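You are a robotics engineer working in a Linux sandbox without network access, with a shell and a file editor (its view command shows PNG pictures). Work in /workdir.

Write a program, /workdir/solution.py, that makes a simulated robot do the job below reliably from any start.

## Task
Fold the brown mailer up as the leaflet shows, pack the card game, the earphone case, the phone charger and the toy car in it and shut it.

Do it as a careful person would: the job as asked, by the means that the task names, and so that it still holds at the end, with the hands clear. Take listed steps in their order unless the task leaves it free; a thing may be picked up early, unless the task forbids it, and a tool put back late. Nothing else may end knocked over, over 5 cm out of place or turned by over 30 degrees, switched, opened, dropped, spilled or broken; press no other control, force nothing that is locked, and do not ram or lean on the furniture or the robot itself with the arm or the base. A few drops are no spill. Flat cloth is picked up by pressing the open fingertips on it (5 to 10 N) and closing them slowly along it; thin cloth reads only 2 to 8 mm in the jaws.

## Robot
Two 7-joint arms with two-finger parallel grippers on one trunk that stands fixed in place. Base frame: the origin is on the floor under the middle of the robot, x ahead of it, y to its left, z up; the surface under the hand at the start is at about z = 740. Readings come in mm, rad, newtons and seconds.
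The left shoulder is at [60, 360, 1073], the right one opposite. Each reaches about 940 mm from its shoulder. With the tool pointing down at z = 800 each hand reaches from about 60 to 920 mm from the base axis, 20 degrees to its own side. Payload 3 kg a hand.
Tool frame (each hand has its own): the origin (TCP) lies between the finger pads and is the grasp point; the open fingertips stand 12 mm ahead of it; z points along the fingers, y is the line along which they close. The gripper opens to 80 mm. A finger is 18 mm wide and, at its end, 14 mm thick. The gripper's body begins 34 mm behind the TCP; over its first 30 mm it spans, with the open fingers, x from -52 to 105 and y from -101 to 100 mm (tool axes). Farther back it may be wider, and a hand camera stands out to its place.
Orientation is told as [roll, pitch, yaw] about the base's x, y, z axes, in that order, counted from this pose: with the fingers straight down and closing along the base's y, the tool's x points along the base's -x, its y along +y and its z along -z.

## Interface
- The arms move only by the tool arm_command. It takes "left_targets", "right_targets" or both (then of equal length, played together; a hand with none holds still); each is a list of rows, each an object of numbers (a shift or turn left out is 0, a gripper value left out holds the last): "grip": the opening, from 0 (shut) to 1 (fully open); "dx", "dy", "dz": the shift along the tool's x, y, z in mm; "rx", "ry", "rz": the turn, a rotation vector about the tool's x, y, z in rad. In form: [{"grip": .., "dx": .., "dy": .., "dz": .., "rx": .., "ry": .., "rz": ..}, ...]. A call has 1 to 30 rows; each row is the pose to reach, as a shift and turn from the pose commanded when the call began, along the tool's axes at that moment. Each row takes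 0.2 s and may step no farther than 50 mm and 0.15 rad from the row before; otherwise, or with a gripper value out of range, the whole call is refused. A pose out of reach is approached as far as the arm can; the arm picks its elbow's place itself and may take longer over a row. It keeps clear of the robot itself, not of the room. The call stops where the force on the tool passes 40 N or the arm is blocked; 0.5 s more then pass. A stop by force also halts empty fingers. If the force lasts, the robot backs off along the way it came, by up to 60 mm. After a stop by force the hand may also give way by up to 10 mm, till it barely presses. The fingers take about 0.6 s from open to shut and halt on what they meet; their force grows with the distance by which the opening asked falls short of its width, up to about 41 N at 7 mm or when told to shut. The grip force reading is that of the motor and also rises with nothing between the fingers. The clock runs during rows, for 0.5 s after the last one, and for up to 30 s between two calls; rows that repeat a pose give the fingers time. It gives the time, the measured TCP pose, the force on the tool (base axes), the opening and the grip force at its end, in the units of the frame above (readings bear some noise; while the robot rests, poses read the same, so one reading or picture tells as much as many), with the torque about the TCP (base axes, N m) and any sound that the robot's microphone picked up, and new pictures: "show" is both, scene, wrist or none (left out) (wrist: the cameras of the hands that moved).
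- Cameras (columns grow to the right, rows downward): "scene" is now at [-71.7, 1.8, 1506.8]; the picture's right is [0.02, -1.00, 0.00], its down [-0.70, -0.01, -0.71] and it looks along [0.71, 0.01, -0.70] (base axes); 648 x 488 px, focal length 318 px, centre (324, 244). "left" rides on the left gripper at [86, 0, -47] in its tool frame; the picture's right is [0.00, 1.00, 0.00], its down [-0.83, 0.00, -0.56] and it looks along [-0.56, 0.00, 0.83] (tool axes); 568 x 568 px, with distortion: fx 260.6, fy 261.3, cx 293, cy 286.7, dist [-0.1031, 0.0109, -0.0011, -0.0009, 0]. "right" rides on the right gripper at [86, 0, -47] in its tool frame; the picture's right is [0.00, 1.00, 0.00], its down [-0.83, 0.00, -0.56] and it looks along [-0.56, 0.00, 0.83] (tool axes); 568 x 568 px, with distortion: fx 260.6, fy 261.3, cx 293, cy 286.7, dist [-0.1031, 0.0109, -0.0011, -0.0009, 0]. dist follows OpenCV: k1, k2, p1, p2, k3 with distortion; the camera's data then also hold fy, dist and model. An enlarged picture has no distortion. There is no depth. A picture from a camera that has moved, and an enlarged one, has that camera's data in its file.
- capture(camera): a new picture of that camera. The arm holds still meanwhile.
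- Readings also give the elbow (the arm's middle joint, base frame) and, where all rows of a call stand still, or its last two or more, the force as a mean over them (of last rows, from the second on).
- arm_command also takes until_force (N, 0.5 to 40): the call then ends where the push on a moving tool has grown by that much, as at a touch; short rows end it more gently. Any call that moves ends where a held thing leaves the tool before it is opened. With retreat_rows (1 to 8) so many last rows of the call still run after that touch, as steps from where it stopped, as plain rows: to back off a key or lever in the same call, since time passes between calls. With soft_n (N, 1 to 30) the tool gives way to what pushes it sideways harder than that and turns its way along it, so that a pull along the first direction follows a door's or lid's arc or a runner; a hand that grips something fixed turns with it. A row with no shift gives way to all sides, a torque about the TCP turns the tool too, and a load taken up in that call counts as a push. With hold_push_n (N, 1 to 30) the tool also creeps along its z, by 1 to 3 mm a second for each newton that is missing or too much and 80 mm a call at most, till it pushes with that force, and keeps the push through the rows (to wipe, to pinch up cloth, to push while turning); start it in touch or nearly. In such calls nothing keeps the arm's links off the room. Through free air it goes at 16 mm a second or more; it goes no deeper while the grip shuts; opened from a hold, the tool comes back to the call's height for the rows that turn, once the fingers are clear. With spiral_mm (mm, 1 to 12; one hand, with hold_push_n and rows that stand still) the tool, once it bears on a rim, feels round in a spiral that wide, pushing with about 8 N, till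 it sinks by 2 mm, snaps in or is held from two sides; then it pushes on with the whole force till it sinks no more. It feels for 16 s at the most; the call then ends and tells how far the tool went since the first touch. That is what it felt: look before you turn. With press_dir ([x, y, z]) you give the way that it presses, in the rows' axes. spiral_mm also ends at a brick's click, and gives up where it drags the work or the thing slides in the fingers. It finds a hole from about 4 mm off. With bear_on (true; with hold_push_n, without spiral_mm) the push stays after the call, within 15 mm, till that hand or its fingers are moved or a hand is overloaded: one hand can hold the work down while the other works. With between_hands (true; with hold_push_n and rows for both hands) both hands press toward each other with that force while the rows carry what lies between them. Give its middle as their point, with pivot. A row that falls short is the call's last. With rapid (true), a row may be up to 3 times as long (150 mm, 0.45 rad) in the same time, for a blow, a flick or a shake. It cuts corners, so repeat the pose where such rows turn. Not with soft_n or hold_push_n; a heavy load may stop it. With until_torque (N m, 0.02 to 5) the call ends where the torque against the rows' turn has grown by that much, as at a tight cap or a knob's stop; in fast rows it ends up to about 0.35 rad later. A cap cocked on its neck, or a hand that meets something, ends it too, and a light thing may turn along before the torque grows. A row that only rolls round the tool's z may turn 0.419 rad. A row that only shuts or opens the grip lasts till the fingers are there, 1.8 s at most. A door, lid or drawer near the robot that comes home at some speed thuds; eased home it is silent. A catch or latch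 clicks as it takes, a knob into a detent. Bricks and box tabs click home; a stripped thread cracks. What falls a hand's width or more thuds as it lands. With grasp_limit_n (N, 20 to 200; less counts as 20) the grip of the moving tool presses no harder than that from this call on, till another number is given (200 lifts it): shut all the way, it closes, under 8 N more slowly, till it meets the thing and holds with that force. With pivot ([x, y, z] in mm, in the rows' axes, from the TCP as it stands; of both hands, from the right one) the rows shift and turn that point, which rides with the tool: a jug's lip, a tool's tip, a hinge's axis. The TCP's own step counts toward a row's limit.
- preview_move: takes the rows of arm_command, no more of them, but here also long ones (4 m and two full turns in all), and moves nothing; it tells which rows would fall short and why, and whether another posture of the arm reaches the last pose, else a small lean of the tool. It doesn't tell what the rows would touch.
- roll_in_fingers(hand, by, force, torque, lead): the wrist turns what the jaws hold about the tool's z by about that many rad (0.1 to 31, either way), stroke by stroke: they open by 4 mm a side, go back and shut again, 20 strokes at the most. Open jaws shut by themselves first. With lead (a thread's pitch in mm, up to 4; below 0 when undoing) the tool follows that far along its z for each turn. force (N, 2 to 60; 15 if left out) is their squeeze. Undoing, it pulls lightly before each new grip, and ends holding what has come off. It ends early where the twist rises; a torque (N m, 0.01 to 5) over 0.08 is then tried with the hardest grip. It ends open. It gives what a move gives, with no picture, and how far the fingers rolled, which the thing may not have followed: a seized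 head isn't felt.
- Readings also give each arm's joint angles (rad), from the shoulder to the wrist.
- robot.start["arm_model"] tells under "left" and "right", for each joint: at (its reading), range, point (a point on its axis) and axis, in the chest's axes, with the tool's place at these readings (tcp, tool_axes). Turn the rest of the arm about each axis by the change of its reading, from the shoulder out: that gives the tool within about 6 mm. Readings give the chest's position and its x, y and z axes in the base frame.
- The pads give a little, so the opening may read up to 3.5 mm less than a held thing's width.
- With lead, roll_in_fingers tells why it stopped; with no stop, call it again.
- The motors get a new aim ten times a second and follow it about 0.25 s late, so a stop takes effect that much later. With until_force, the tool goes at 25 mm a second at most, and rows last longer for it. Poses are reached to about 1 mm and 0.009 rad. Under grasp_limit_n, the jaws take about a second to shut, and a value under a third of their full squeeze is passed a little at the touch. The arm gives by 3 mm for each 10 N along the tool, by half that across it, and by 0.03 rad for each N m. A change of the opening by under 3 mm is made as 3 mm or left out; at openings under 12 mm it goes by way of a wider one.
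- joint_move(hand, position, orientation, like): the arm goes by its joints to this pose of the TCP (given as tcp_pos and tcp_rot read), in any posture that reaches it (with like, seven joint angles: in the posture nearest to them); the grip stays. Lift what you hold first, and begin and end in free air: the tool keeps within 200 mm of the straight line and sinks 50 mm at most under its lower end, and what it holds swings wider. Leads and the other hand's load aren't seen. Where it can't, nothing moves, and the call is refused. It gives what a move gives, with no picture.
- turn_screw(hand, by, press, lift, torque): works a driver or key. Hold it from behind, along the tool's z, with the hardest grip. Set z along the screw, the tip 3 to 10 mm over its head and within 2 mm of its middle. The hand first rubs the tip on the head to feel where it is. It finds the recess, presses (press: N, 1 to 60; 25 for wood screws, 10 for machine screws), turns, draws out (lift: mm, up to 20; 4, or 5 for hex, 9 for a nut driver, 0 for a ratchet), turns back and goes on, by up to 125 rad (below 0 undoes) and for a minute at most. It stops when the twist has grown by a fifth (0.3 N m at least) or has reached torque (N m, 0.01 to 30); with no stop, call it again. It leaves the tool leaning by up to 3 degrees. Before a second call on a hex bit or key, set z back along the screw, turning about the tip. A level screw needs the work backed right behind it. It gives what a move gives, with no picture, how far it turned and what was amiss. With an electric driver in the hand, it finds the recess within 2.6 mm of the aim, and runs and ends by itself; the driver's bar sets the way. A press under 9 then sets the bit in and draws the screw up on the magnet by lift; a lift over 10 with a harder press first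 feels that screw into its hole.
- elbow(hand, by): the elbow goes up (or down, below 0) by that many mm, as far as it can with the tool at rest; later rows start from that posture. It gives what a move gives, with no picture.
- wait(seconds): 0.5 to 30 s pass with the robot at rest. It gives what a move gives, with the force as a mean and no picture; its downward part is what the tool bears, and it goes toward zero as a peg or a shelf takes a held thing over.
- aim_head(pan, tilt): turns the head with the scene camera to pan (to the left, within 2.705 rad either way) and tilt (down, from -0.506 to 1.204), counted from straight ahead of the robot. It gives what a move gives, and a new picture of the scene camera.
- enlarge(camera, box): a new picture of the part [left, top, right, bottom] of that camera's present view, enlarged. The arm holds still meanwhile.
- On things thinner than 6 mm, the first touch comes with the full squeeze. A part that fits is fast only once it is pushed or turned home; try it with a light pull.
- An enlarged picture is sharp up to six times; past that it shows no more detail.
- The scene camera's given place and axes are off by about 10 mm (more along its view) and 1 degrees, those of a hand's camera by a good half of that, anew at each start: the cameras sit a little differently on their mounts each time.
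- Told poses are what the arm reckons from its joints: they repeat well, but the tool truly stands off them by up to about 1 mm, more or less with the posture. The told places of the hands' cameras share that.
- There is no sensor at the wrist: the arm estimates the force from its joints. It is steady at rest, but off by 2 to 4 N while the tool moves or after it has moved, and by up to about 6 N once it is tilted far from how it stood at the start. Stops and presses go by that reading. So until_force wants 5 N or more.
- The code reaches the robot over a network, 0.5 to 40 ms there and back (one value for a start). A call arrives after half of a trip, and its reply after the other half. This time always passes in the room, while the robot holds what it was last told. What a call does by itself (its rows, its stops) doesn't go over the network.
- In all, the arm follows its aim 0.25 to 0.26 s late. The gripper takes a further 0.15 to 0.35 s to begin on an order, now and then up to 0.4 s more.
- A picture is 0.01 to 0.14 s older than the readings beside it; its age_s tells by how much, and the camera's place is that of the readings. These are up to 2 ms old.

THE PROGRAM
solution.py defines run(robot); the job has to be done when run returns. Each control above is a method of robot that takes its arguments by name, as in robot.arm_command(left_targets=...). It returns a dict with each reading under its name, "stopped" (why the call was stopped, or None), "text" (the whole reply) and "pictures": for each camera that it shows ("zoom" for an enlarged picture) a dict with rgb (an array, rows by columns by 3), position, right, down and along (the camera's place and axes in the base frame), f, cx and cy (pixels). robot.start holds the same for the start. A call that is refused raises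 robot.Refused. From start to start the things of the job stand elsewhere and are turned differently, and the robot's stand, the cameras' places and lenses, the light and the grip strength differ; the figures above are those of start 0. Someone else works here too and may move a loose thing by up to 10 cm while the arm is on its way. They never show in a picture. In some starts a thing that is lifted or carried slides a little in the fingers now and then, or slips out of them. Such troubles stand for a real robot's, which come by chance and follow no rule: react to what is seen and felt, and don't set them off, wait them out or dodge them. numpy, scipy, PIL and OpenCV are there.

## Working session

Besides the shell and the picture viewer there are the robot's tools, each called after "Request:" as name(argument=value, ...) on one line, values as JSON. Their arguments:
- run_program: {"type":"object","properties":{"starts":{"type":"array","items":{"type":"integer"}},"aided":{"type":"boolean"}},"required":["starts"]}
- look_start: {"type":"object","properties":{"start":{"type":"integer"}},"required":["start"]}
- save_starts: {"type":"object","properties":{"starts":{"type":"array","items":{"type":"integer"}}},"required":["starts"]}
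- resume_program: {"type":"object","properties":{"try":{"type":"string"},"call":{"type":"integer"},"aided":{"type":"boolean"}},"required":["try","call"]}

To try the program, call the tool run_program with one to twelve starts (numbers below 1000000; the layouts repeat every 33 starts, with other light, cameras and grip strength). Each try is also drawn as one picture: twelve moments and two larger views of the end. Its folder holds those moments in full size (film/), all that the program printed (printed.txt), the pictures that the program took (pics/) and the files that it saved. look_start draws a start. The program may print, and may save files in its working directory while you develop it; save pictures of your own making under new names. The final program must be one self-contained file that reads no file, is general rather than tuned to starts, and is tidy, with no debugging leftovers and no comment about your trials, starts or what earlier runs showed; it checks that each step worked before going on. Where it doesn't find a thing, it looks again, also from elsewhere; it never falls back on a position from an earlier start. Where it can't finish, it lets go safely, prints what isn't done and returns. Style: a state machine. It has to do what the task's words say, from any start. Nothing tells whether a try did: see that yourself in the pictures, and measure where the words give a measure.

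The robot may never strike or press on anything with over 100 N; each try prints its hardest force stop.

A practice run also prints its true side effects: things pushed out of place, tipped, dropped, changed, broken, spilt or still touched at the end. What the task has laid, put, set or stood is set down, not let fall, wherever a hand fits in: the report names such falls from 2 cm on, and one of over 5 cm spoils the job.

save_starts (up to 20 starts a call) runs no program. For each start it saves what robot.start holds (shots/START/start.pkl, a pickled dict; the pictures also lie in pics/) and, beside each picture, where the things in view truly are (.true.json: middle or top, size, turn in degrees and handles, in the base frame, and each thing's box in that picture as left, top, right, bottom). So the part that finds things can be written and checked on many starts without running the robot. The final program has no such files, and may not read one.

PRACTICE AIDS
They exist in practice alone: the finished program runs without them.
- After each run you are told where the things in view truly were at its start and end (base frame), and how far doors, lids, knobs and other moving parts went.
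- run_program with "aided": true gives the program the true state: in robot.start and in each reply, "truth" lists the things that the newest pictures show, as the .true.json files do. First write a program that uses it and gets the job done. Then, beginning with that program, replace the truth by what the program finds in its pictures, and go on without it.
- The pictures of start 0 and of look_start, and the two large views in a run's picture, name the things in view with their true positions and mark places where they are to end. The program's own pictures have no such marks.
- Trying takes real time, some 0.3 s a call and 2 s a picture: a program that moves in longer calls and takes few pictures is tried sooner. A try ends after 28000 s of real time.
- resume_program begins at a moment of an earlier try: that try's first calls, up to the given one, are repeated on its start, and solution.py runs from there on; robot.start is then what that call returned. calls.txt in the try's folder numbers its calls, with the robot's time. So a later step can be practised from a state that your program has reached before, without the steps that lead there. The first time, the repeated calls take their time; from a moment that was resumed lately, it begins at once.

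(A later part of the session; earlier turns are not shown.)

```bash
cd /workdir; cat src/d_moves.py
```

```text
# ---------------------------------------------------------------- sliding the flat blank

def drag_tip(side, yaw, lean, aside=100):
    """Shut fingers that bear on the blank with one corner. Both hands are abreast when the blank has the yaw given."""
    across = turn(z=-yaw)
    axes = across @ tool(180 - 90 * side, lean)
    return pose(vec(15, 30, 0.3) + across @ vec(0, -aside * side, 0), axes, 0, (0, 14 * np.sign(-axes[2, 1]), 12))


def drag_blank(arms, tips, route):
    arms.move({side: [shifted(tip, z=z) for z in (70, 9, 0)] for side, tip in tips.items()}, step=(45, 30, 5))
    arms.follow(tips, route, step=14)
    arms.move({side: [shifted(arms.here(side), z=z) for z in (12, 70)] for side in tips}, step=(10, 40))


# ---------------------------------------------------------------- front and back wall
# A crease springs back by about half, so every flap is bent well past the angle at which it is to stay.
# These two folds are made with the blank's left part over the table's edge, where a finger gets under it.

def front_push(angle):
    """Shut fingers under the front wall's edge, and from 60 degrees on against its outer face."""
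    c, s = cos_sin(angle)
    lean = np.interp(angle, (100, 170), (30, 28))
    axes = tool(90, np.interp(angle, (40, 80), (-8, 0)), -lean)
    if angle <= 60:
        return pose((-70, -48.5 - 58 * c - 1.5 * s, -12.4 + 58 * s - 1.5 * c), axes, 0, FAR_EDGE)
    r = np.interp(angle, (60, 120, 180), (42, 46, 47))
    rise = max(0, 18 * cos_sin(angle + lean - 180)[1])
    return pose((-70, -56.5 - r * c - 1.5 * s, 1.5 + r * s - 1.5 * c + rise), axes, 0, FAR_EDGE)


def fold_front(arms, most=147):
    def hold(z):
        return pose((30, 7, z), tool(270, 0, 26), 50, CAMERA_EDGE)

    def finger(y, z):
        return pose((-70, y, z), tool(90, -8, -30), 0, FAR_EDGE)

    arms.move({LEFT: [hold(90), hold(45), hold(9), hold(5), hold(-5)],
               RIGHT: [finger(-130, 100), finger(-128, 55), finger(-126, 10), finger(-122, -8), finger(-112, -21)]},
              step=(40, 40, 20, 10, 6))
    angles = (0, 10, 20, 30, 40, 50, 60, 75, 90, 105, 120, 135, most)
    arms.move({RIGHT: [finger(-106.5, -21)] + [front_push(angle) for angle in angles]}, step=12)
    arms.wait(6)
    arms.move({RIGHT: [front_push(angle) for angle in (140, 120, 100, 80)] + [finger(-110, 75)]}, step=20)
    arms.move({LEFT: [hold(20), shifted(hold(80), y=90)], RIGHT: [finger(-112, 85), finger(-150, 130)]}, step=(10, 40))


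def back_finger(y, z, lean, x=-62):
    return pose((x, y, z), tool(270, np.interp(x, (-60, -30), (-9, 0)), lean), 0, FAR_EDGE)


def back_push(angle, x=-62, lean=None):
    """Shut fingers under the back wall's top crease, and from 40 degrees on against its outer face."""
    c, s = cos_sin(angle)
    lean = lean or np.interp(angle, (0, 20, 45, 90), (45, 55, 62, 55))
    if angle <= 40:
        return back_finger(49.5 + 58 * c + 1.5 * s, -5.5 + 58 * s - 1.5 * c, lean, x)
    r = np.interp(angle, (40, 90, 150), (47, 45, 47))
    return back_finger(56.5 + r * c + 1.5 * s, 1.5 + r * s - 1.5 * c, lean, x)


def fold_back(arms, most=162):
    """The left hand lifts the lid by its far end, slides down it to the back wall and pushes that over."""
    def hold(y, z, lean=24):
        return pose((45, y, z), tool(90, 0, -lean), 50, CAMERA_EDGE)

    arms.move({RIGHT: [hold(-40, 95), hold(5, 80), hold(-5, 30), hold(-18, 9), hold(-18, 5), hold(-18, -6)],
               LEFT: [back_finger(y, z, 30) for y, z in ((270, 120), (290, 75), (290, 45), (289, 10), (285, -8), (275, -21))]},
              step=(40, 40, 40, 20, 10, 6))
    arms.move({LEFT: [back_finger(*row) for row in (
        (268, -21, 30), (266, 5, 30), (260, 45, 30), (244, 88, 40), (220, 125, 52), (185, 150, 60),
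        (155, 110, 60), (132, 60, 58), (120, 20, 52), (116, -5, 48))]}, step=[25] * 8 + [15, 10])
    arms.move({LEFT: [back_finger(107, -5, 48)] + [back_push(angle) for angle in (10, 20, 30, 40, 52, 65, 80)]}, step=14)
    arms.move({LEFT: [back_push(*row) for row in ((92, -60, 49), (105, -50, 42), (118, -30, 39), (128, -6, 38), (136, -8, 37))],
               RIGHT: [hold(-18, -6, lean) for lean in (25, 26, 27, 28, 29)]}, step=12)
    arms.move({LEFT: [back_push(angle, -8, 36) for angle in (138, 141, 144, 146)],
               RIGHT: [hold(*row) for row in ((-16, 10, 29), (-10, 30, 30), (-8, 55, 32), (-4, 80, 35), (0, 88, 36),
                                              (-50, 80, 36), (-120, 80, 36), (-190, 110, 25))]},
              step=(14, 14, 14, 14, 14, 40, 40, 40))
    arms.move({LEFT: [back_push(angle, -8, lean) for angle, lean in ((148, 31), (153, 26), (158, 22), (most, 18))]}, step=1)
    arms.wait(10)
    arms.move({LEFT: [back_push(angle, -8, lean) for angle, lean in ((155, 22), (140, 30), (120, 37), (100, 38), (80, 38))]
               + [back_finger(115, 40, 38, -8), back_finger(215, 70, 38, -8)]}, step=25)


# ---------------------------------------------------------------- holding and carrying the box

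Grip = namedtuple("Grip", "side x lean opening")


def on_front_wall(grip, angle=90.0, above=0.0, gap=0):
    """Jaws astride the front wall, x from its middle, with the hand leaning out to its own side."""
    c, s = cos_sin(angle)
    x, r = grip.x + above * np.tan(np.radians(grip.lean)), 41 + above
    return sided(grip.side, (x, -56.5 - r * c, 1.5 + r * s), 180, grip.lean, angle - 90, gap)


def take_box(arms, grip, angle=90.0):
    way = [on_front_wall(grip, angle, above, grip.opening) for above in (90, 40, 0)]
    way += [on_front_wall(grip, angle)] * 3 + [on_front_wall(grip)]
    arms.move({grip.side: way}, step=(45, 40, 20, 10, 10, 10, 10))


def leave_box(arms, grip):
    wide = arms.here(grip.side, min(grip.opening, 30))
    arms.move({grip.side: [wide, wide, wide, drawn_back(wide, 65)]}, step=25)


def carry_box(arms, grip, route):
    """Takes the held box along a route of places, just off the table."""
    arms.follow({grip.side: shifted(arms.here(grip.side, 0), z=4)}, route, step=[12] + [30] * (len(route) - 1))
    arms.move({grip.side: [shifted(arms.here(grip.side, 0), z=-4)]})


# ---------------------------------------------------------------- ears and side walls

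def front_ear_push(side, angle, clear=0.0):
    c, s = cos_sin(angle)
    r, d = np.interp(angle, (0, 40, 150), (44, 39, 38)), np.interp(angle, (0, 90, 165), (14, 13, 12)) + clear
    yaw, out = (np.interp(angle, (0, 120), values) for values in ((150, 138), (20, 8)))
    return sided(side, (90 + r * c + d * s, -56.5 + r * s - d * c, 32), yaw, out, 0, 0)


def back_ear_push(side, angle, clear=0.0):
    c, s = cos_sin(angle)
    d, r, z, yaw, out, back = (np.interp(angle, (15, 60, 140), values) for values in (
        (19, 14, 10), (44, 39, 38), (28, 33, 34), (180, 152, 110), (34, 26, 7), (-22, -12, -13)))
    return sided(side, (90 + r * c + (d + clear) * s, 60 - r * s + (d + clear) * c, z), yaw, out, back, 0)


def fold_front_ear(arms, side):
    arms.move({side: [sided(side, (150, -90, 100), 150, 20, 0, 0), front_ear_push(side, 0, 18)]})
    arms.move({side: [front_ear_push(side, angle) for angle in (0, 20, 40, 60, 80, 100, 120, 140, 155, 166)]}, step=14)
    arms.move({side: [shifted(front_ear_push(side, 155, 2), z=45)]}, step=30)


def ear_pinch(side, y, z, gap):
    return sided(side, (91, y, z), 90, 0, -5, gap)


def fold_back_ear(arms, side, angle):
    """Gets behind the back ear, which stands at the angle given, pushes it round onto its wall and then pinches it."""
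    x, y = vec(78, 84) + 53 * cos_sin(-min(angle, -20))
    arms.move({side: [sided(side, (150, 10, 85), 165, 30, -10, 0)]
               + [sided(side, at, 180, 34, -22, 0) for at in ((180, 75, 50), (170, y + 3, 32), (x, y, 28))]}, step=30)
    arms.move({side: [back_ear_push(side, angle) for angle in (-20, 0, 20, 40, 60, 80, 100, 120, 140, 155, 170, 180)]}, step=14)
    arms.move({side: [shifted(back_ear_push(side, 165, 2), z=45)] + [ear_pinch(side, 25, 88, 44)] * 2
               + [ear_pinch(side, 36, 40, gap) for gap in (44, 0, 0, 0, 0)]}, step=25)


def draw_back_wall_in(arms, side):
    arms.move({side: [swung(ear_pinch(side, 36, 40, 0), vec(0, 56.5, 1.5), x=angle) for angle in (6, 12, 16, 20)]}, until_force=12)


def leave_ear(arms, side):
    wide = arms.here(side, 30)
    arms.move({side: [wide, wide, wide, shifted(wide, z=70)]}, step=25)


def on_inner_wall(wall, folds, r):
    """The point (x, z) of the inner wall's outer face, r from its crease, given the wall's and the two top folds' angles."""
    return (vec(93.3, 1.5) + 58 * cos_sin(wall) + 7 * cos_sin(wall + folds / 2)
            + r * cos_sin(wall + folds) + 1.5 * cos_sin(wall + folds - 90))


def side_finger(side, at, lean, gap, corner):
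    """The inner finger at a point (x, z): its pad for corner 0, its back for corner 14."""
    return sided(side, (at[0], -5, at[1]), 90, lean, -7, gap, (0, gap / 2 + corner, 12))


def roll_side(arms, side):
    """The holding hand tips the box so that a finger gets under the side's end. That finger rolls it up and over."""
    grip = arms.here(-side, 0)

    def tipped(angle):
        return swung(grip, vec(-93 * side, 0, 0), y=-angle * side)

    def finger(*at):
        return side_finger(side, at, 22, 0, 14)

    arms.move({side: [finger(232, 90), finger(232, 40), finger(228, 22), finger(219, 15), finger(207, 15)],
               -side: [grip, tipped(6.5)]}, step=(40, 40, 12, 12, 12))
    way = [finger(207, 22)] + [finger(*on_inner_wall(*angles, 57) - (5, 9)) for angles in ((16, 13), (24, 20))]
    way += [side_finger(side, on_inner_wall(wall, folds, r), lean, gap, corner) for wall, folds, r, lean, gap, corner in (
        (34, 28, 47, 25, 10, 14), (45, 36, 47, 25, 25, 14), (58, 48, 47, 25, 40, 14), (70, 60, 47, 25, 55, 14),
        (82, 72, 46, 25, 62, 12), (90, 85, 45, 25, 62, 6), (90, 100, 44, 22, 60, 0))]
    arms.move({side: way, -side: [tipped(5), grip]}, step=12)
    way = []
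    for folds, lean in ((115, 14), (130, 5), (145, -4), (158, -10)):
        at = on_inner_wall(90, folds, 42)
        way.append(side_finger(side, at, lean, (98.5 - at[0]) / cos_sin(lean)[0] + 1, 0))
    way += [sided(side, (x, -5, 25), 90, lean, -7, gap) for x, lean, gap in (
        (88, -7, 19), (89, -4, 14), (90.5, -1, 9), (90.5, 0, 4), (90.5, 0, 4), (90.5, 0, 4))]
    arms.move({side: way}, step=[8] * 4 + [3] * 6)


def latch_side(arms, side, reach=115):
    """The inner finger pushes the inner wall out and down till its tabs meet their slots."""
    def jaws(x, z):
        return sided(side, (x, -28, z), 90, 0, 0, 30)

    arms.move({side: [arms.here(side, 30), jaws(92, 27), jaws(reach, 27), jaws(reach, 20), jaws(reach, 10), jaws(reach, 10),
                      jaws(95, 12), jaws(89.8, 27)]}, step=(10, 20, 5, 3, 3, 3, 6, 10))


def leave_side(arms, side):
    arms.move({side: [sided(side, (89.8, -20, 100), 90, 0, 0, 30)]})


# ---------------------------------------------------------------- packing

# An item's x is where it belongs in the box. Its place and floor tell where it lies, or is to lie, and
# its lean how the hand stands over it.
Item = namedtuple("Item", "name looks_like length width height bevel grip_depth x place floor lean", defaults=[None, 0, (0, 0)])
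ITEMS = (Item("card game", is_green, 68, 45, 17, 0, 10, -34),
         Item("earphone case", blackness, 58, 44, 20, 4.5, 12, 33),
         Item("toy car", is_red, 70, 30, 19, 4, 15, -34),
         Item("phone charger", whiteness, 46, 36, 20, 2.5, 15, 33))


def on_item(item, above=0.0, slack=10):
    """Jaws astride the item, in its own frame."""
    at = (0, 0, item.floor + item.height - item.grip_depth)
    return drawn_back(pose(at, tool(0, *item.lean), item.width + slack), above)


def pick_item(arms, side, item):
    grip = on_item(item)
    for slack in (10, 34):
        arms.move({side: [on_item(item, 45, slack)] * 2}, step=14)
        arms.move({side: [opened(grip, None)]}, step=8, until_force=9)
        short = arms.here(side).position[2] - grip.position[2]
        if short < item.grip_depth - 2:
            break
    else:
        raise StepFailed(f"a finger came down on the {item.name} or its neighbour")
    if short > 2:
        arms.move({side: [arms.here(side, item.width + 2)] * 2})
        arms.move({side: [opened(grip, None)]}, step=8, until_force=9)
    arms.move({side: [arms.here(side, 0)]}, grasp_limit_n=25)
    carry_item(arms, side, item, [shifted(arms.here(side), z=z) for z in (15, 35)], (8, 20))


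def carry_item(arms, side, item, way, step):
    stopped = arms.gap(side) > 12 and arms.move({side: way}, step, may_stop=True)
    if arms.gap(side) <= 12:
        raise StepFailed(f"the {item.name} is not between the fingers")
    if stopped:
        arms.move({side: way[-stopped:]}, 8)


def slide_item(arms, side, item, x, y):
    """Takes an item that lies close beside the box by its ends and slides it away."""
    out = np.sign(x)
    grip = sided(out, (abs(x) + 3, y, item.height - 7), 180, 25, 0, 80)
    arms.move({side: [shifted(drawn_back(grip, 100), z=140), drawn_back(grip, 100), drawn_back(grip, 45)]}, step=(45, 40, 14))
    arms.move({side: [grip]}, step=8, until_force=9)
    arms.move({side: [arms.here(side, 0)]}, grasp_limit_n=25)
    away = shifted(arms.here(side), 155 * out - x, 0, 1)
    arms.move({side: [away] + [opened(away, 80)] * 4 + [drawn_back(away, 100)]}, step=[10] * 5 + [25])


def resting_height(packed, x, half_width):
    """Packed holds the span in x and the top of all that lies in the box."""
    return max([3.0] + [top for left, right, top in packed if left < x + half_width and x - half_width < right])


def with_free_place(item, packed):
    """The item with the place where it comes to lie low, as near to its usual one as may be."""
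    options = [item._replace(x=x, floor=resting_height(packed, x, item.width / 2 + 2)) for x in range(-40, 41)]
    return min(options, key=lambda option: option.floor + abs(option.x - item.x) / 5)


def in_box(item, above):
    """The held item over its place. For the lower layer the hand leans so that it clears the side wall."""
    lean = -6 * np.sign(item.x) if item.floor < 10 and abs(item.x) > 20 else 0
    return pose((item.x, 2, item.floor + item.height / 2 + above), tool(90, lean, item.lean[0]), None,
                (0, 0, 12 - item.grip_depth + item.height / 2))


def round_the_lid(far, first, last, lean=0.0):
    """The way from a point beside the box to its open top, in front of the lid and its wing, between two heights."""
    x, y = far[:2]
    points = [(x, y)] + ([(max(0.8 * x, 240), -10)] if y > -10 else []) + [(min(x, 200), min(0.5 * y, -10))]
    return [pose((*point, z), tool(90, 0, lean)) for point, z in zip(points, np.linspace(first, last, len(points)))]


def put_item(arms, side, item):
    start = arms.here(side).position
    way = round_the_lid(start, start[2] + 10, 70 + item.height - item.grip_depth, item.lean[0])
    carry_item(arms, side, item, way + [in_box(item, 72 - item.floor)], 35)
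    arms.move({side: [in_box(item, -2)]}, step=5, until_force=7)
    if arms.here(side).position[2] - in_box(item, 0).position[2] > 30:
        raise StepFailed(f"the {item.name} met something above its place")
    wide = arms.here(side, arms.gap(side) + 9)
    arms.move({side: [wide, wide, wide, drawn_back(wide, 25), in_box(item, 110 - item.floor)]}, step=(10, 10, 10, 12, 30))


# ---------------------------------------------------------------- wings, tuck flap and lid
# The lid's slope is 0 when it is shut and 90 when it stands upright.

LID_HINGE = vec(0, 56.5, 59.4)


def rising(slope):
    c, s = cos_sin(slope)
    return vec(0, -c, s)


def with_lid(p, slope):
    """A pose that is given for the upright lid, taken along to another slope."""
    return swung(p, LID_HINGE, x=90 - slope)


def wing_fork(side, angle, slope, gap, r=31, up=70):
    astride = sided(side, LID_HINGE + (82 + r, 0, up), 180, 25, 0, gap)
    return with_lid(swung(astride, LID_HINGE + (82 * side, 0, 0), z=-side * angle), slope)


def on_wing(angle, r):
    """The point of a wing's outer face r from its crease: its x, and how far in front of the lid."""
    c, s = cos_sin(angle)
    return vec(82 + r * c + 1.5 * s, r * s - 1.5 * c)


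def wing_jaws(side, x, ahead, gap, slope, up=70):
    """Jaws across the lid's side edge, told by the front pad's upper corner."""
    out = np.interp(x, (84, 130), (69, 45))
    return with_lid(sided(side, LID_HINGE + (x, -ahead, up), 180, out, 0, gap, (-9, gap / 2, 12)), slope)


def wing_push(side, angle, slope, clear=0.0):
    """Shut fingers against the wing's free edge, and past the square against its outer face."""
    x, ahead = on_wing(angle, 49) - (0, 3) if angle <= 90 else on_wing(angle, 32) + (0, 14)
    return wing_jaws(side, x + clear, ahead, 0, slope)


def wing_grasp(side, angle, slope, clear=0.0):
    """The front finger's tip on the wing's outer face, while the rear finger comes up behind the lid."""
    x, ahead = on_wing(angle, 38) - (0, 14) if angle <= 90 else on_wing(angle, np.interp(angle, (90, 150), (24, 33)))
    return wing_jaws(side, x + clear, ahead, ahead + np.interp(angle, (105, 135), (20, 2)), slope)


def wing_clamp(side, slope, up=70):
    return opened(wing_jaws(side, 52, 4.5, 6, slope, up), 0)


def fork_wings(arms, slope):
    """Both hands take the flat wings loosely between their jaws and twist them forward."""
    def both(make, rows, step):
        arms.move({side: [make(side, *row) for row in rows] for side in HAND}, step=step)

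    both(sided, [((200, 50, 190), 180, 25, 10, 50)], 45)
    both(wing_fork, [(0, slope, 50, 85, 85), (0, slope, 50)], (40, 25))
    both(wing_fork, [(angle, slope, 6) for angle in (0, 0, 0, 0, 7, 14, 21, 28, 35, 42, 49, 55)], 40)
    both(wing_fork, [(42, slope - 3, 6), (30, slope - 3, 20), (22, slope - 3, 36), (15, slope - 3, 36, 80, 75)], 20)


def swing_wings(arms, contact, wings, most, slope):
    """The hands come in from the sides and take each wing from its present angle to the one given."""
    arms.move({side: [contact(side, angle, slope, clear) for clear in (55, 55, 55, 30, 12)]
               + [contact(side, between, slope) for between in np.linspace(angle, most, 13)]
               for side, angle in wings.items()}, step=[45] * 3 + [20, 12] + [8] * 13)


def push_wings(arms, wings, slope):
    swing_wings(arms, wing_push, wings, 112, slope)
    arms.wait(2)
    arms.move({side: [wing_push(side, angle, slope, clear) for angle, clear in ((100, 0), (85, 0), (70, 0), (55, 2), (55, 45))]
               for side in wings}, step=[10] * 4 + [25])


def clamp_wings(arms, wings, slope):
    """Folds the wings flat on the lid between the jaws."""
    swing_wings(arms, wing_grasp, wings, 162, slope)
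    arms.move({side: [wing_clamp(side, slope)] * 4 for side in wings})


def leave_wings(arms, sides, slope):
    rows = (52, 12, 20), (55, 24, 36), (60, 40, 52), (62, 56, 68), (62, 56, 68), (105, 56, 68)
    arms.move({side: [wing_jaws(side, *row, slope) for row in rows] + [wing_jaws(side, 145, 50, 62, slope, 85)]
               for side in sides}, step=(6, 6, 8, 8, 8, 20, 30))


def across_lid(lean, out=24):
    return turn(x=-lean) @ tool(180, out)


def on_tuck(angle, slope, r):
    return LID_HINGE + 110 * rising(slope) + r * rising(slope - angle) + 1.5 * rising(slope - angle + 90)


def tuck_push(angle, slope, lean, r, corner):
    """The front finger on the tuck flap: its pad for corner 0, its back for corner 14."""
    return pose(on_tuck(angle, slope, r), across_lid(lean), 38, (9, 19 + corner, 12))


def straddle(angle, slope, lean):
    """Jaws over the lid's front crease, with one fingertip on the tuck flap and one on the lid."""
    normal = rising(slope + 90)
    rear = on_tuck(angle, slope, 0) - LID_HINGE + 38 * rising(180 + lean)
    return tuck_push(angle, slope, lean, (1.5 - rear @ normal) / (rising(slope - angle) @ normal), 0)


def lid_push(slope, r, lean, gap, above=0.0):
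    return pose(LID_HINGE + r * rising(slope) + (1.5 + above) * rising(slope + 90), across_lid(lean), gap, (9, -gap / 2, 12))


def backstop(y, z):
    """Open fingers behind the back wall."""
    return pose((0, y, z), turn(y=-15) @ tool(270, 0, 28), 70, FAR_EDGE)


def fold_tuck(arms, slope):
    """Both hands stand the lid upright. The right one then bends the tuck flap over, while the left one holds the lid."""
    arms.move({side: [wing_clamp(side, between, 68.5) for between in np.linspace(slope, 90, 5)] for side in HAND}, step=5)
    arms.wait(3)
    leave_wings(arms, [RIGHT], 90)
    first = tuck_push(0, 90, 5, 43, 14)
    arms.move({RIGHT: [pose((140, 80, 215), across_lid(5, 40), 38), pose((80, 105, 235), across_lid(5), 38),
                       shifted(first, y=14, z=22), shifted(first, y=10)]}, step=(40, 40, 30, 15))
    way = [tuck_push(angle, 90, *row) for angle, *row in (
        (0, 5, 43, 14), (15, 7, 43, 14), (30, 9, 44, 14), (45, 11, 45, 14), (60, 13, 46, 14), (76, 15, 47, 14), (95, 17, 37, 0))]
    arms.move({RIGHT: way + [straddle(108, 90, 18), straddle(112, 90, 18)]}, step=7)
    leave_wings(arms, [LEFT], 90)


def lower_lid(arms):
    """The right hand takes the lid down and leads the tuck flap in; the left one keeps the box from sliding."""
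    arms.move({RIGHT: [straddle(112, *row) for row in ((82, 13), (74, 7), (66, 1), (58, -6), (50, -13), (44, -19))]}, step=8)
    arms.move({LEFT: [pose((-170, 110, 150), tool(350, -25, 15), 70), pose((-130, 105, 100), tool(300, -18, 20), 70),
                      shifted(backstop(80, 50), x=-25), backstop(72, 39), backstop(58, 39)]}, step=(40, 40, 40, 25, 8))
    way = [straddle(*row) for row in ((116, 40, -22), (120, 35, -24), (122, 30, -24), (121, 26, -24), (117, 22, -24))]
    way += [lid_push(slope, r, -24, gap) for slope, r, gap in ((20, 73, 46), (17, 72, 56), (13, 71, 64), (8, 70, 64))]
    arms.move({RIGHT: way + [lid_push(0, 69, -20, 64), lid_push(0, 69, -20, 64, -5)]}, step=[5] * 10 + [3])
    arms.move({RIGHT: [lid_push(0, 69, -20, 64, above) for above in (10, 90)],
               LEFT: [backstop(70, 48), shifted(backstop(85, 110), x=-70)]}, step=(8, 30))


def press_lid(arms):
    arms.move({RIGHT: [lid_push(0, 80, -20, 64, above) for above in (110, 45, 10, -4, -4, 10, 90)]}, step=(45, 30, 8, 3, 3, 8, 30))
```

```bash
cd /workdir; cat src/e_plan.py; cat src/z_dev.py; cat sp.py lk.py ev.py
```

```text
# ---------------------------------------------------------------- where to work

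HAND_CORNERS = np.array([(x, y, z) for x in (-21, 21) for y in (-100, -50, 50, 100) for z in (-34, -90)]
                        + [(x, y, 12) for x in (-9, 9) for y in (-14, 14)] + [(105, 0, -50), (-53, 0, -45)], float)
TRAY_TOP = 32.0


class Rehearsal:
    """Stands in for the arms and notes the poses of some steps without moving anything."""

    def __init__(self, *steps):
        self.poses = {side: [] for side in HAND}
        for step, *arguments in steps:
            step(self, *arguments)

    def move(self, ways, **_):
        for side, way in ways.items():
            self.poses[side] += way

    def here(self, side, gap=None):
        return opened(self.poses[side][-1], gap)

    def wait(self, seconds):
        pass


def overreach(side, poses, places):
    """For each place of the frame, by how much the farthest pose lies beyond the arm's easy reach."""
    places = np.asarray(places, float).reshape(-1, 3)
    c, s = cos_sin(places[:, 2])
    x, y = (SHOULDER[side][:2] - places[:, :2]).T
    shoulders = np.stack([c * x + s * y, c * y - s * x, np.full(len(c), SHOULDER[side][2])], 1)
    wrists, fingers = np.array([(drawn_back(p, 210).position, p.axes[:, 2]) for p in poses]).swapaxes(0, 1)
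    offsets = shoulders[:, None] - wrists
    along = (offsets * fingers).sum(-1)
    aside = np.sqrt(np.maximum((offsets ** 2).sum(-1) - along ** 2, 0))
    return np.hypot(along, aside - 88).max(1) - 700


def within_reach(side, p, place):
    """The pose, drawn toward its shoulder as far as is needed to reach it."""
    toward = into_frame(SHOULDER[side], place) - p.position[:2]
    for _ in range(3):
        p = shifted(p, *max(overreach(side, [p], place)[0] + 10, 0) * toward / np.linalg.norm(toward))
    return p


def reached_for(side, item, box):
    """The item with the lean at which it is taken: away from a box nearby, or toward the shoulder as far as it takes."""
    x, y = into_frame(item.place, box)
    if abs(x) < 210 and abs(y) < 130:
        return item._replace(lean=13 * np.sign(x) * cos_sin(box[2] - item.place[2]))
    toward = into_frame(SHOULDER[side], item.place)
    for angle in range(0, 41, 4):
        item = item._replace(lean=np.clip(angle * toward / np.linalg.norm(toward), (-20, -13), (20, 13)))
        if overreach(side, [on_item(item)], item.place)[0] <= 0:
            break
    return item


def low_points(state, poses):
    """Where the mailer and the hands come low enough to meet the tray."""
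    points = np.vstack(placed(MAILER, put_at(state, (0, 0, 0)), "points")) - (0, 0, TABLE_Z)
    points = np.vstack([points] + [p.position + HAND_CORNERS @ p.axes.T for way in poses.values() for p in way])
    points = points[points[:, 2] < TRAY_TOP, :2]
    return points[np.unique(np.round(points / 16), axis=0, return_index=True)[1]]


def trouble(places, points, poses, tray):
    """For each place, how much too near the tray and how much out of reach the work would be."""
    outside = np.abs(into_frame(onto_table(points, places), tray)) - TRAY_SIZE[:2] / 2
    clearance = (np.linalg.norm(outside.clip(0), axis=-1) + outside.max(-1).clip(None, 0)).min(-1)
    return (22 - clearance).clip(0) + sum(overreach(side, way, places).clip(0) for side, way in poses.items() if way)


def combinations(*ranges):
    return np.stack(np.meshgrid(*ranges), -1).reshape(-1, len(ranges)).astype(float)


def choose_station(state, poses, tray, places, ideal, keep_free=np.zeros((0, 2))):
    """Of the places, the one nearest to the ideal where the hands can work. Staying put is worth something."""
    cost = (trouble(places, np.vstack([low_points(state, poses), keep_free]), poses, tray) / 4) ** 2
    cost += (((places - ideal) / (40, 150, 12)) ** 2).sum(1)
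    cost += 3 * (places != place_of(state)).any(1)
    return places[cost.argmin()]


def choose_route(state, poses, tray, goal, edge):
    """A bent line of places from the mailer's to the goal, as short as tray, reach and edge allow, and its cost."""
    start, points = place_of(state), low_points(state, poses)
    change = vec(*(goal - start)[:2], wrap(goal[2] - start[2]))
    parts = np.linspace(0, 1, 13)[1:, None]
    bends = combinations(range(-80, 81, 20), range(-60, 181, 20), [0])
    routes = start + parts * change + np.sin(np.pi * parts) * bends[:, None]
    cost = (trouble(routes.reshape(-1, 3), points, poses, tray).reshape(len(routes), -1) ** 2).mean(1)
    cost += ((edge + 25 - routes[..., 0].min(1)).clip(0)) ** 2 + np.linalg.norm(bends, axis=1) / 10
    return routes[cost.argmin()], cost.min()


# ================================================================ development only
import time as _time, pickle as _pickle, base64 as _b64, traceback as _tb
np.set_printoptions(precision=1, suppress=True, linewidth=250)
DEV = dict(stop=None, override=False, resume=None, zoom=True)
_NAMES = {"front wall": "front", "back wall": "back", "lid": "lid", "tuck flap": "tuck"}
for _n in HAND.values():
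    _NAMES.update({f"{_n} outer wall": f"{_n} wall", f"{_n} wall top": f"{_n} top", f"{_n} inner wall": f"{_n} inner wall",
                   f"{_n} front ear": f"{_n} front ear", f"{_n} back ear": f"{_n} back ear", f"{_n} lid wing": f"{_n} wing"})
def _short(n): return n if " " not in n else n[0].upper() + "".join(w[:2] for w in n.split()[1:])
def log(*a, f="log.txt"):
    with open(f, "a") as o: print(*a, file=o)
class _Halt(BaseException): pass
class Spy:
    def __init__(s, robot):
        s.r, s.start, s.Refused, s.n, s.things, s.t, s.aided = robot, robot.start, robot.Refused, 0, {}, robot.start["time"], "truth" in robot.start
    def __getattr__(s, name):
        def call(**k):
            r = getattr(s.r, name)(**k); s.n += 1; s.t = r.get("time", s.t)
            if name in ("capture", "enlarge", "aim_head"):
                for t in r.get("truth", []): s.things[t["name"]] = t
            else:
                extra = [l[:230].split(" (the readings")[0] for l in r["text"].split("\n") if l and "by as much as was asked" not in l and not l.startswith(("left_", "right_", "time:", "chest ", "head ", "stops so far", "left joints allow", "right joints allow"))]
                if extra: log("      TXT", s.n, extra)
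                log(s.n, "%.1f" % s.t, *[f"{h[0]} {np.array(r[h+'_tcp_pos'])} F{np.array(r[h+'_wrist_force']).round()} g{r[h+'_finger_gap']:.0f} q{np.array(r.get(h+'_joint angles', []))}" for h in HAND.values()], f="moves.txt")
            return r
        return call
    def mailer(s):
        st = {_NAMES[n[13:]]: t["now"] for n, t in s.things.items() if n[13:] in _NAMES}
        m = s.things.get("brown mailer")
        if m: st.update(x=m["centre"][0], y=m["centre"][1], yaw=m["yaw"], tilt=m.get("tilt", 0))
        return st
def _show(st):
    done = lambda k, v: ("ear" in k or "wall" in k or "top" in k) and 79 < v < 100 or k in ("front", "back") and 88.5 < v < 91.5
    return " ".join("%s=%.0f" % (_short(k), v) for k, v in sorted(st.items()) if abs(v) > 2.5 and not done(k, v))
def _zoom(job, tag):
    spy = job.robot
    if not DEV["zoom"] or job.mailer is None: return
    if not hasattr(job, "scene"): job.scene = View(job.cameras["scene"], spy.capture(camera="scene")["pictures"]["scene"])
    u, v = job.scene.project(vec(*job.middle(), 800)) + job.scene.centre
    spy.enlarge(camera="scene", box=[int(u - 100), int(v - 75), int(u + 100), int(v + 75)])
    if tag: log("   ", tag, "#%d t%.0f" % (spy.n, spy.t), "g%.0f/%.0f" % (job.arms.gap(LEFT), job.arms.gap(RIGHT)), _show(spy.mailer()))
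class DevJob(Job):
    def measure(s, views):
        before, other_shapes, t = dict(s.mailer), s.other_shapes, _time.process_time(); ok = Job.measure(s, views); t = _time.process_time() - t
        _zoom(s, ""); tr = s.robot.mailer(); F = fit(MAILER, s.mailer, views, dict(x=1), (3,))
        err = {k: wrap(s.mailer.get(k, 0) - v) for k, v in tr.items() if k != "tilt"}
        log("    look #%d t%.0f" % (s.robot.n, s.robot.t), "ok" if ok else "LOST", "%.2f" % F.share, "cpu%.1f" % t, _show(tr or s.mailer), "| ERR", *["%.1f" % err.get(k, 0) for k in ("x", "y", "yaw")], _show({k: v for k, v in err.items() if abs(v) > 4}))
        log(_b64.b64encode(_pickle.dumps((s.robot.n, before, s.loose, other_shapes, tr, {k: vars(c) for k, c in s.cameras.items()}))).decode(), f="looks.txt")
        if tr.get("tilt", 0) > 25: raise _Halt()
        if DEV["override"] and tr and (not ok or max(abs(err.get(k, 0)) for k in ("x", "y", "yaw")) > 3.5 or max(abs(err.get(k, 0)) for k in ("front", "back", "lid")) > 7):
            log("    OVERRIDE"); tr.pop("tilt", 0); s.mailer.update({k: v for k, v in tr.items() if k in s.mailer or abs(v) > 3}); s.arms.place = place_of(s.mailer); return True
        return ok
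    def carry(s, station): log("    station", station, "tray", s.tray); Job.carry(s, station)
    def let_go(s): log("    FAILED", _tb.format_exc().splitlines()[-1][:300]); _zoom(s, "failed"); Job.let_go(s)
def _state(name):
    def state(s):
        keep = {k: v for k, v in vars(s).items() if k not in ("robot", "arms", "cameras", "scene", "survey", "seen")}
        log(s.robot.n, name, _b64.b64encode(_pickle.dumps((name, keep, {k: vars(c) for k, c in s.cameras.items()}, s.arms.place))).decode(), f="states.txt")
        log(name.upper(), len(s.packed) or "", "#%d t%.0f" % (s.robot.n, s.robot.t), *(["edge", s.edge * (1, 57), "tray", s.tray] if name == "align" else []))
        if name == DEV["stop"]: raise _Halt()
        return getattr(Job, name)(s)
    return state
for _n in Job.TO_DO: setattr(DevJob, _n, _state(_n))
def _watched(f):
    def g(arms, *a, **k):
        r = f(arms, *a, **k)
        if isinstance(arms, Arms): _zoom(_JOB[0], f.__name__)
        return r
    return g
for _n in ("leave_ear", "latch_side", "fork_wings", "push_wings", "clamp_wings", "fold_tuck", "lower_lid"): globals()[_n] = _watched(globals()[_n])
_JOB = [None]; _spot = spot
def spot(item, view, area, light=1.0):
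    s = _JOB[0]; f = _spot(item, view, area, light); p = f and f.place; t = s.robot.things.get(item.name)
    if t and light < 1: t = dict(t, centre=into_frame(vec(*t["centre"]), place_of(s.mailer)).round().tolist() + t["centre"][2:], yaw=round(t["yaw"] - s.mailer["yaw"]))
    tp = t and vec(*t["centre"][:2], t["yaw"] + 90 * (item.name == "card game"))
    log("    spot #%d" % s.robot.n, item.name, p, *["SIDE"] * bool(f and f.height > f.width), t and (t["centre"], t["yaw"], t.get("tilt")), *(["ERR", into_frame(p, tp), "%.0f" % (wrap(2 * (p[2] - tp[2])) / 2)] if t and f else []))
    return f
def run(robot):
    job = _JOB[0] = DevJob(Spy(robot))
    if DEV["resume"]:
        job.robot.n, blob = min(DEV["resume"].items(), key=lambda kv: np.abs(np.subtract(kv[0], np.r_[robot.start["left_tcp_pos"], robot.start["right_tcp_pos"]])).sum())[1]; name, keep, cams, job.arms.place = _pickle.loads(_b64.b64decode(blob)); vars(job).update(keep)
        for k, c in cams.items(): vars(job.cameras[k]).update(c)
        job.survey = lambda: DEV.get("as", name)
    try: job.run()
    except _Halt: print("halted")
    except Exception: log(_tb.format_exc()); print(_tb.format_exc()[-600:])
"""dataset of spot calls: spots() -> dicts with run,n,name,found,truth,view(),inbox,box"""
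import re,glob,pickle,base64,ast,numpy as np
from lk import S,pic
def files(run):
    fs=sorted([f for f in glob.glob(f'/workdir/runs/{run}/pics/*.png') if not f.split('/')[-1].startswith('000_')],key=lambda f:int(f.split('/')[-1].split('_')[0]))
    calls=[int(l.split()[0]) for l in open(f'/workdir/runs/{run}/calls.txt') if l.split()[3] in('capture','enlarge','aim_head')]
    assert len(fs)==len(calls),(run,len(fs),len(calls))
    return dict(zip(calls,fs))
def spots(run):
    F=files(run); sts=[pickle.loads(base64.b64decode(l.split()[2])) for l in open(f'/workdir/runs/{run}/states.txt')]; cams=sts[-1][2]; tray=sts[-1][1]['tray']
    last=None; box=None; packed=0
    for l in open(f'/workdir/runs/{run}/log.txt'):
        m=re.match(r'PACK (\d)? ?#',l)
        if m: packed=int(m.group(1) or 0)
        m=re.match(r'\s+look #(\d+).* x=(\S+) y=(\S+) yaw=(\S+) \| ERR (\S+) (\S+) (\S+)',l)
        if m: last=int(m.group(1)); g=np.array(m.groups()[1:],float); box=g[:3]+g[3:]
        m=re.match(r'\s+spot #(\d+) (card game|earphone case|toy car|phone charger) (None|\[.*?\]) (?:SIDE )?(\(.*?\)|None)',l)
        if not m: continue
        n=int(m.group(1)); inbox=n==last; f=F[n-2 if inbox else n]; nm=f.split('_')[-1][:-4]
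        def view(f=f,nm=nm):
            c=S['Camera'](nm); vars(c).update(cams[nm]); return S['View'](c,pic(f))
        yield dict(run=run,n=n,name=m.group(2),found=None if m.group(3)=='None' else np.array(m.group(3)[1:-1].split(),float),truth=ast.literal_eval(m.group(4)),view=view,inbox=inbox,box=box,file=f,tray=tray,packed=packed)
RUNS=[r.split('/')[-1] for r in sorted(glob.glob('/workdir/runs/04[02-9]_start*')+glob.glob('/workdir/runs/05*_start*'))]
"""offline replay of looks: looks(run) yields (n, before, loose, others, truth, views)"""
import pickle,base64,json,glob,re,numpy as np
from PIL import Image
S={}; exec(''.join(open(f).read() for f in sorted(glob.glob('/workdir/src/[a-f]_*.py'))),S)
def pic(f):
    d=json.load(open(f[:-4]+'.json')); d['rgb']=np.array(Image.open(f).convert('RGB')); return d
def looks(run):
    fs=sorted(glob.glob(f'/workdir/runs/{run}/pics/*.png'),key=lambda f:int(f.split('/')[-1].split('_')[0]))
    names=[f.split('_')[-1][:-4] for f in fs]
    pairs=[i for i in range(len(fs)-2) if set(names[i:i+2])=={'left','right'} and (names[i+2]=='zoom' or names[i+2:i+4]==['scene','zoom'])]
    L=[pickle.loads(base64.b64decode(l)) for l in open(f'/workdir/runs/{run}/looks.txt')]
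    assert len(pairs)==len(L),(run,len(pairs),len(L))
    for i,(n,before,loose,others,tr,cams) in zip(pairs,L):
        def views(i=i,cams=cams):
            out=[]
            for f,nm in zip(fs[i:i+2],names[i:i+2]):
                c=S['Camera'](nm); vars(c).update(cams[nm]); out.append(S['View'](c,pic(f)))
            return out
        yield dict(n=n,before=before,loose=loose,others=others,truth=tr,views=views,files=fs[i:i+2])
def pic_at(run,n,name=None):
    """file of the picture taken at call n (dev numbering)"""
    fs=sorted(glob.glob(f'/workdir/runs/{run}/pics/*.png'),key=lambda f:int(f.split('/')[-1].split('_')[0]))
    return [f for f in fs if abs(int(f.split('/')[-1].split('_')[0])-n)<=4 and (name is None or name in f)]
"""replays all looks with the present source"""
import sys,glob,pickle,numpy as np,os
from multiprocessing import Pool
from lk import *
def one(run):
    out=[]
    try: L=list(looks(run))
    except AssertionError as e: return [(run,-1,None,None,None)]
    for l in L:
        J=S['Job'].__new__(S['Job']); J.mailer=dict(l['before']); J.loose=l['loose']; J.other_shapes=l['others']; J.arms=type('A',(),{})()
        ok=J.measure(l['views']())
        out.append((run,l['n'],ok,J.mailer,l['truth']))
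    return out
if __name__=='__main__':
    runs=[r[5:] for r in sorted(glob.glob('runs/04[2-9]_start*')+glob.glob('runs/05*_start*')) if os.path.exists(r+'/looks.txt')]
    R=sum(Pool(2).map(one,runs),[]); wrap=S['wrap']; bad=0; n=0; E=[]
    for run,k,ok,m,tr in R:
        if k<0: print(run,'skipped'); continue
        if not tr or (run,k>185)==('042_start7',True) or (run=='043_start40' and k>270): continue
        e={a:wrap(m.get(a,0)-tr[a]) for a in('x','y','yaw','front','back','lid') if a in tr}; n+=1; E.append([e.get(a,0) for a in('x','y','yaw','front','back','lid')])
        if not ok or max(abs(e.get(a,0)) for a in('x','y','yaw'))>3 or max(abs(e.get(a,0)) for a in('front','back','lid'))>8:
            bad+=1; print(run,k,ok,{a:round(float(v),1) for a,v in e.items() if abs(v)>3})
    print(n,'looks',bad,'bad; rms',np.sqrt((np.array(E)**2).mean(0)).round(2))
```

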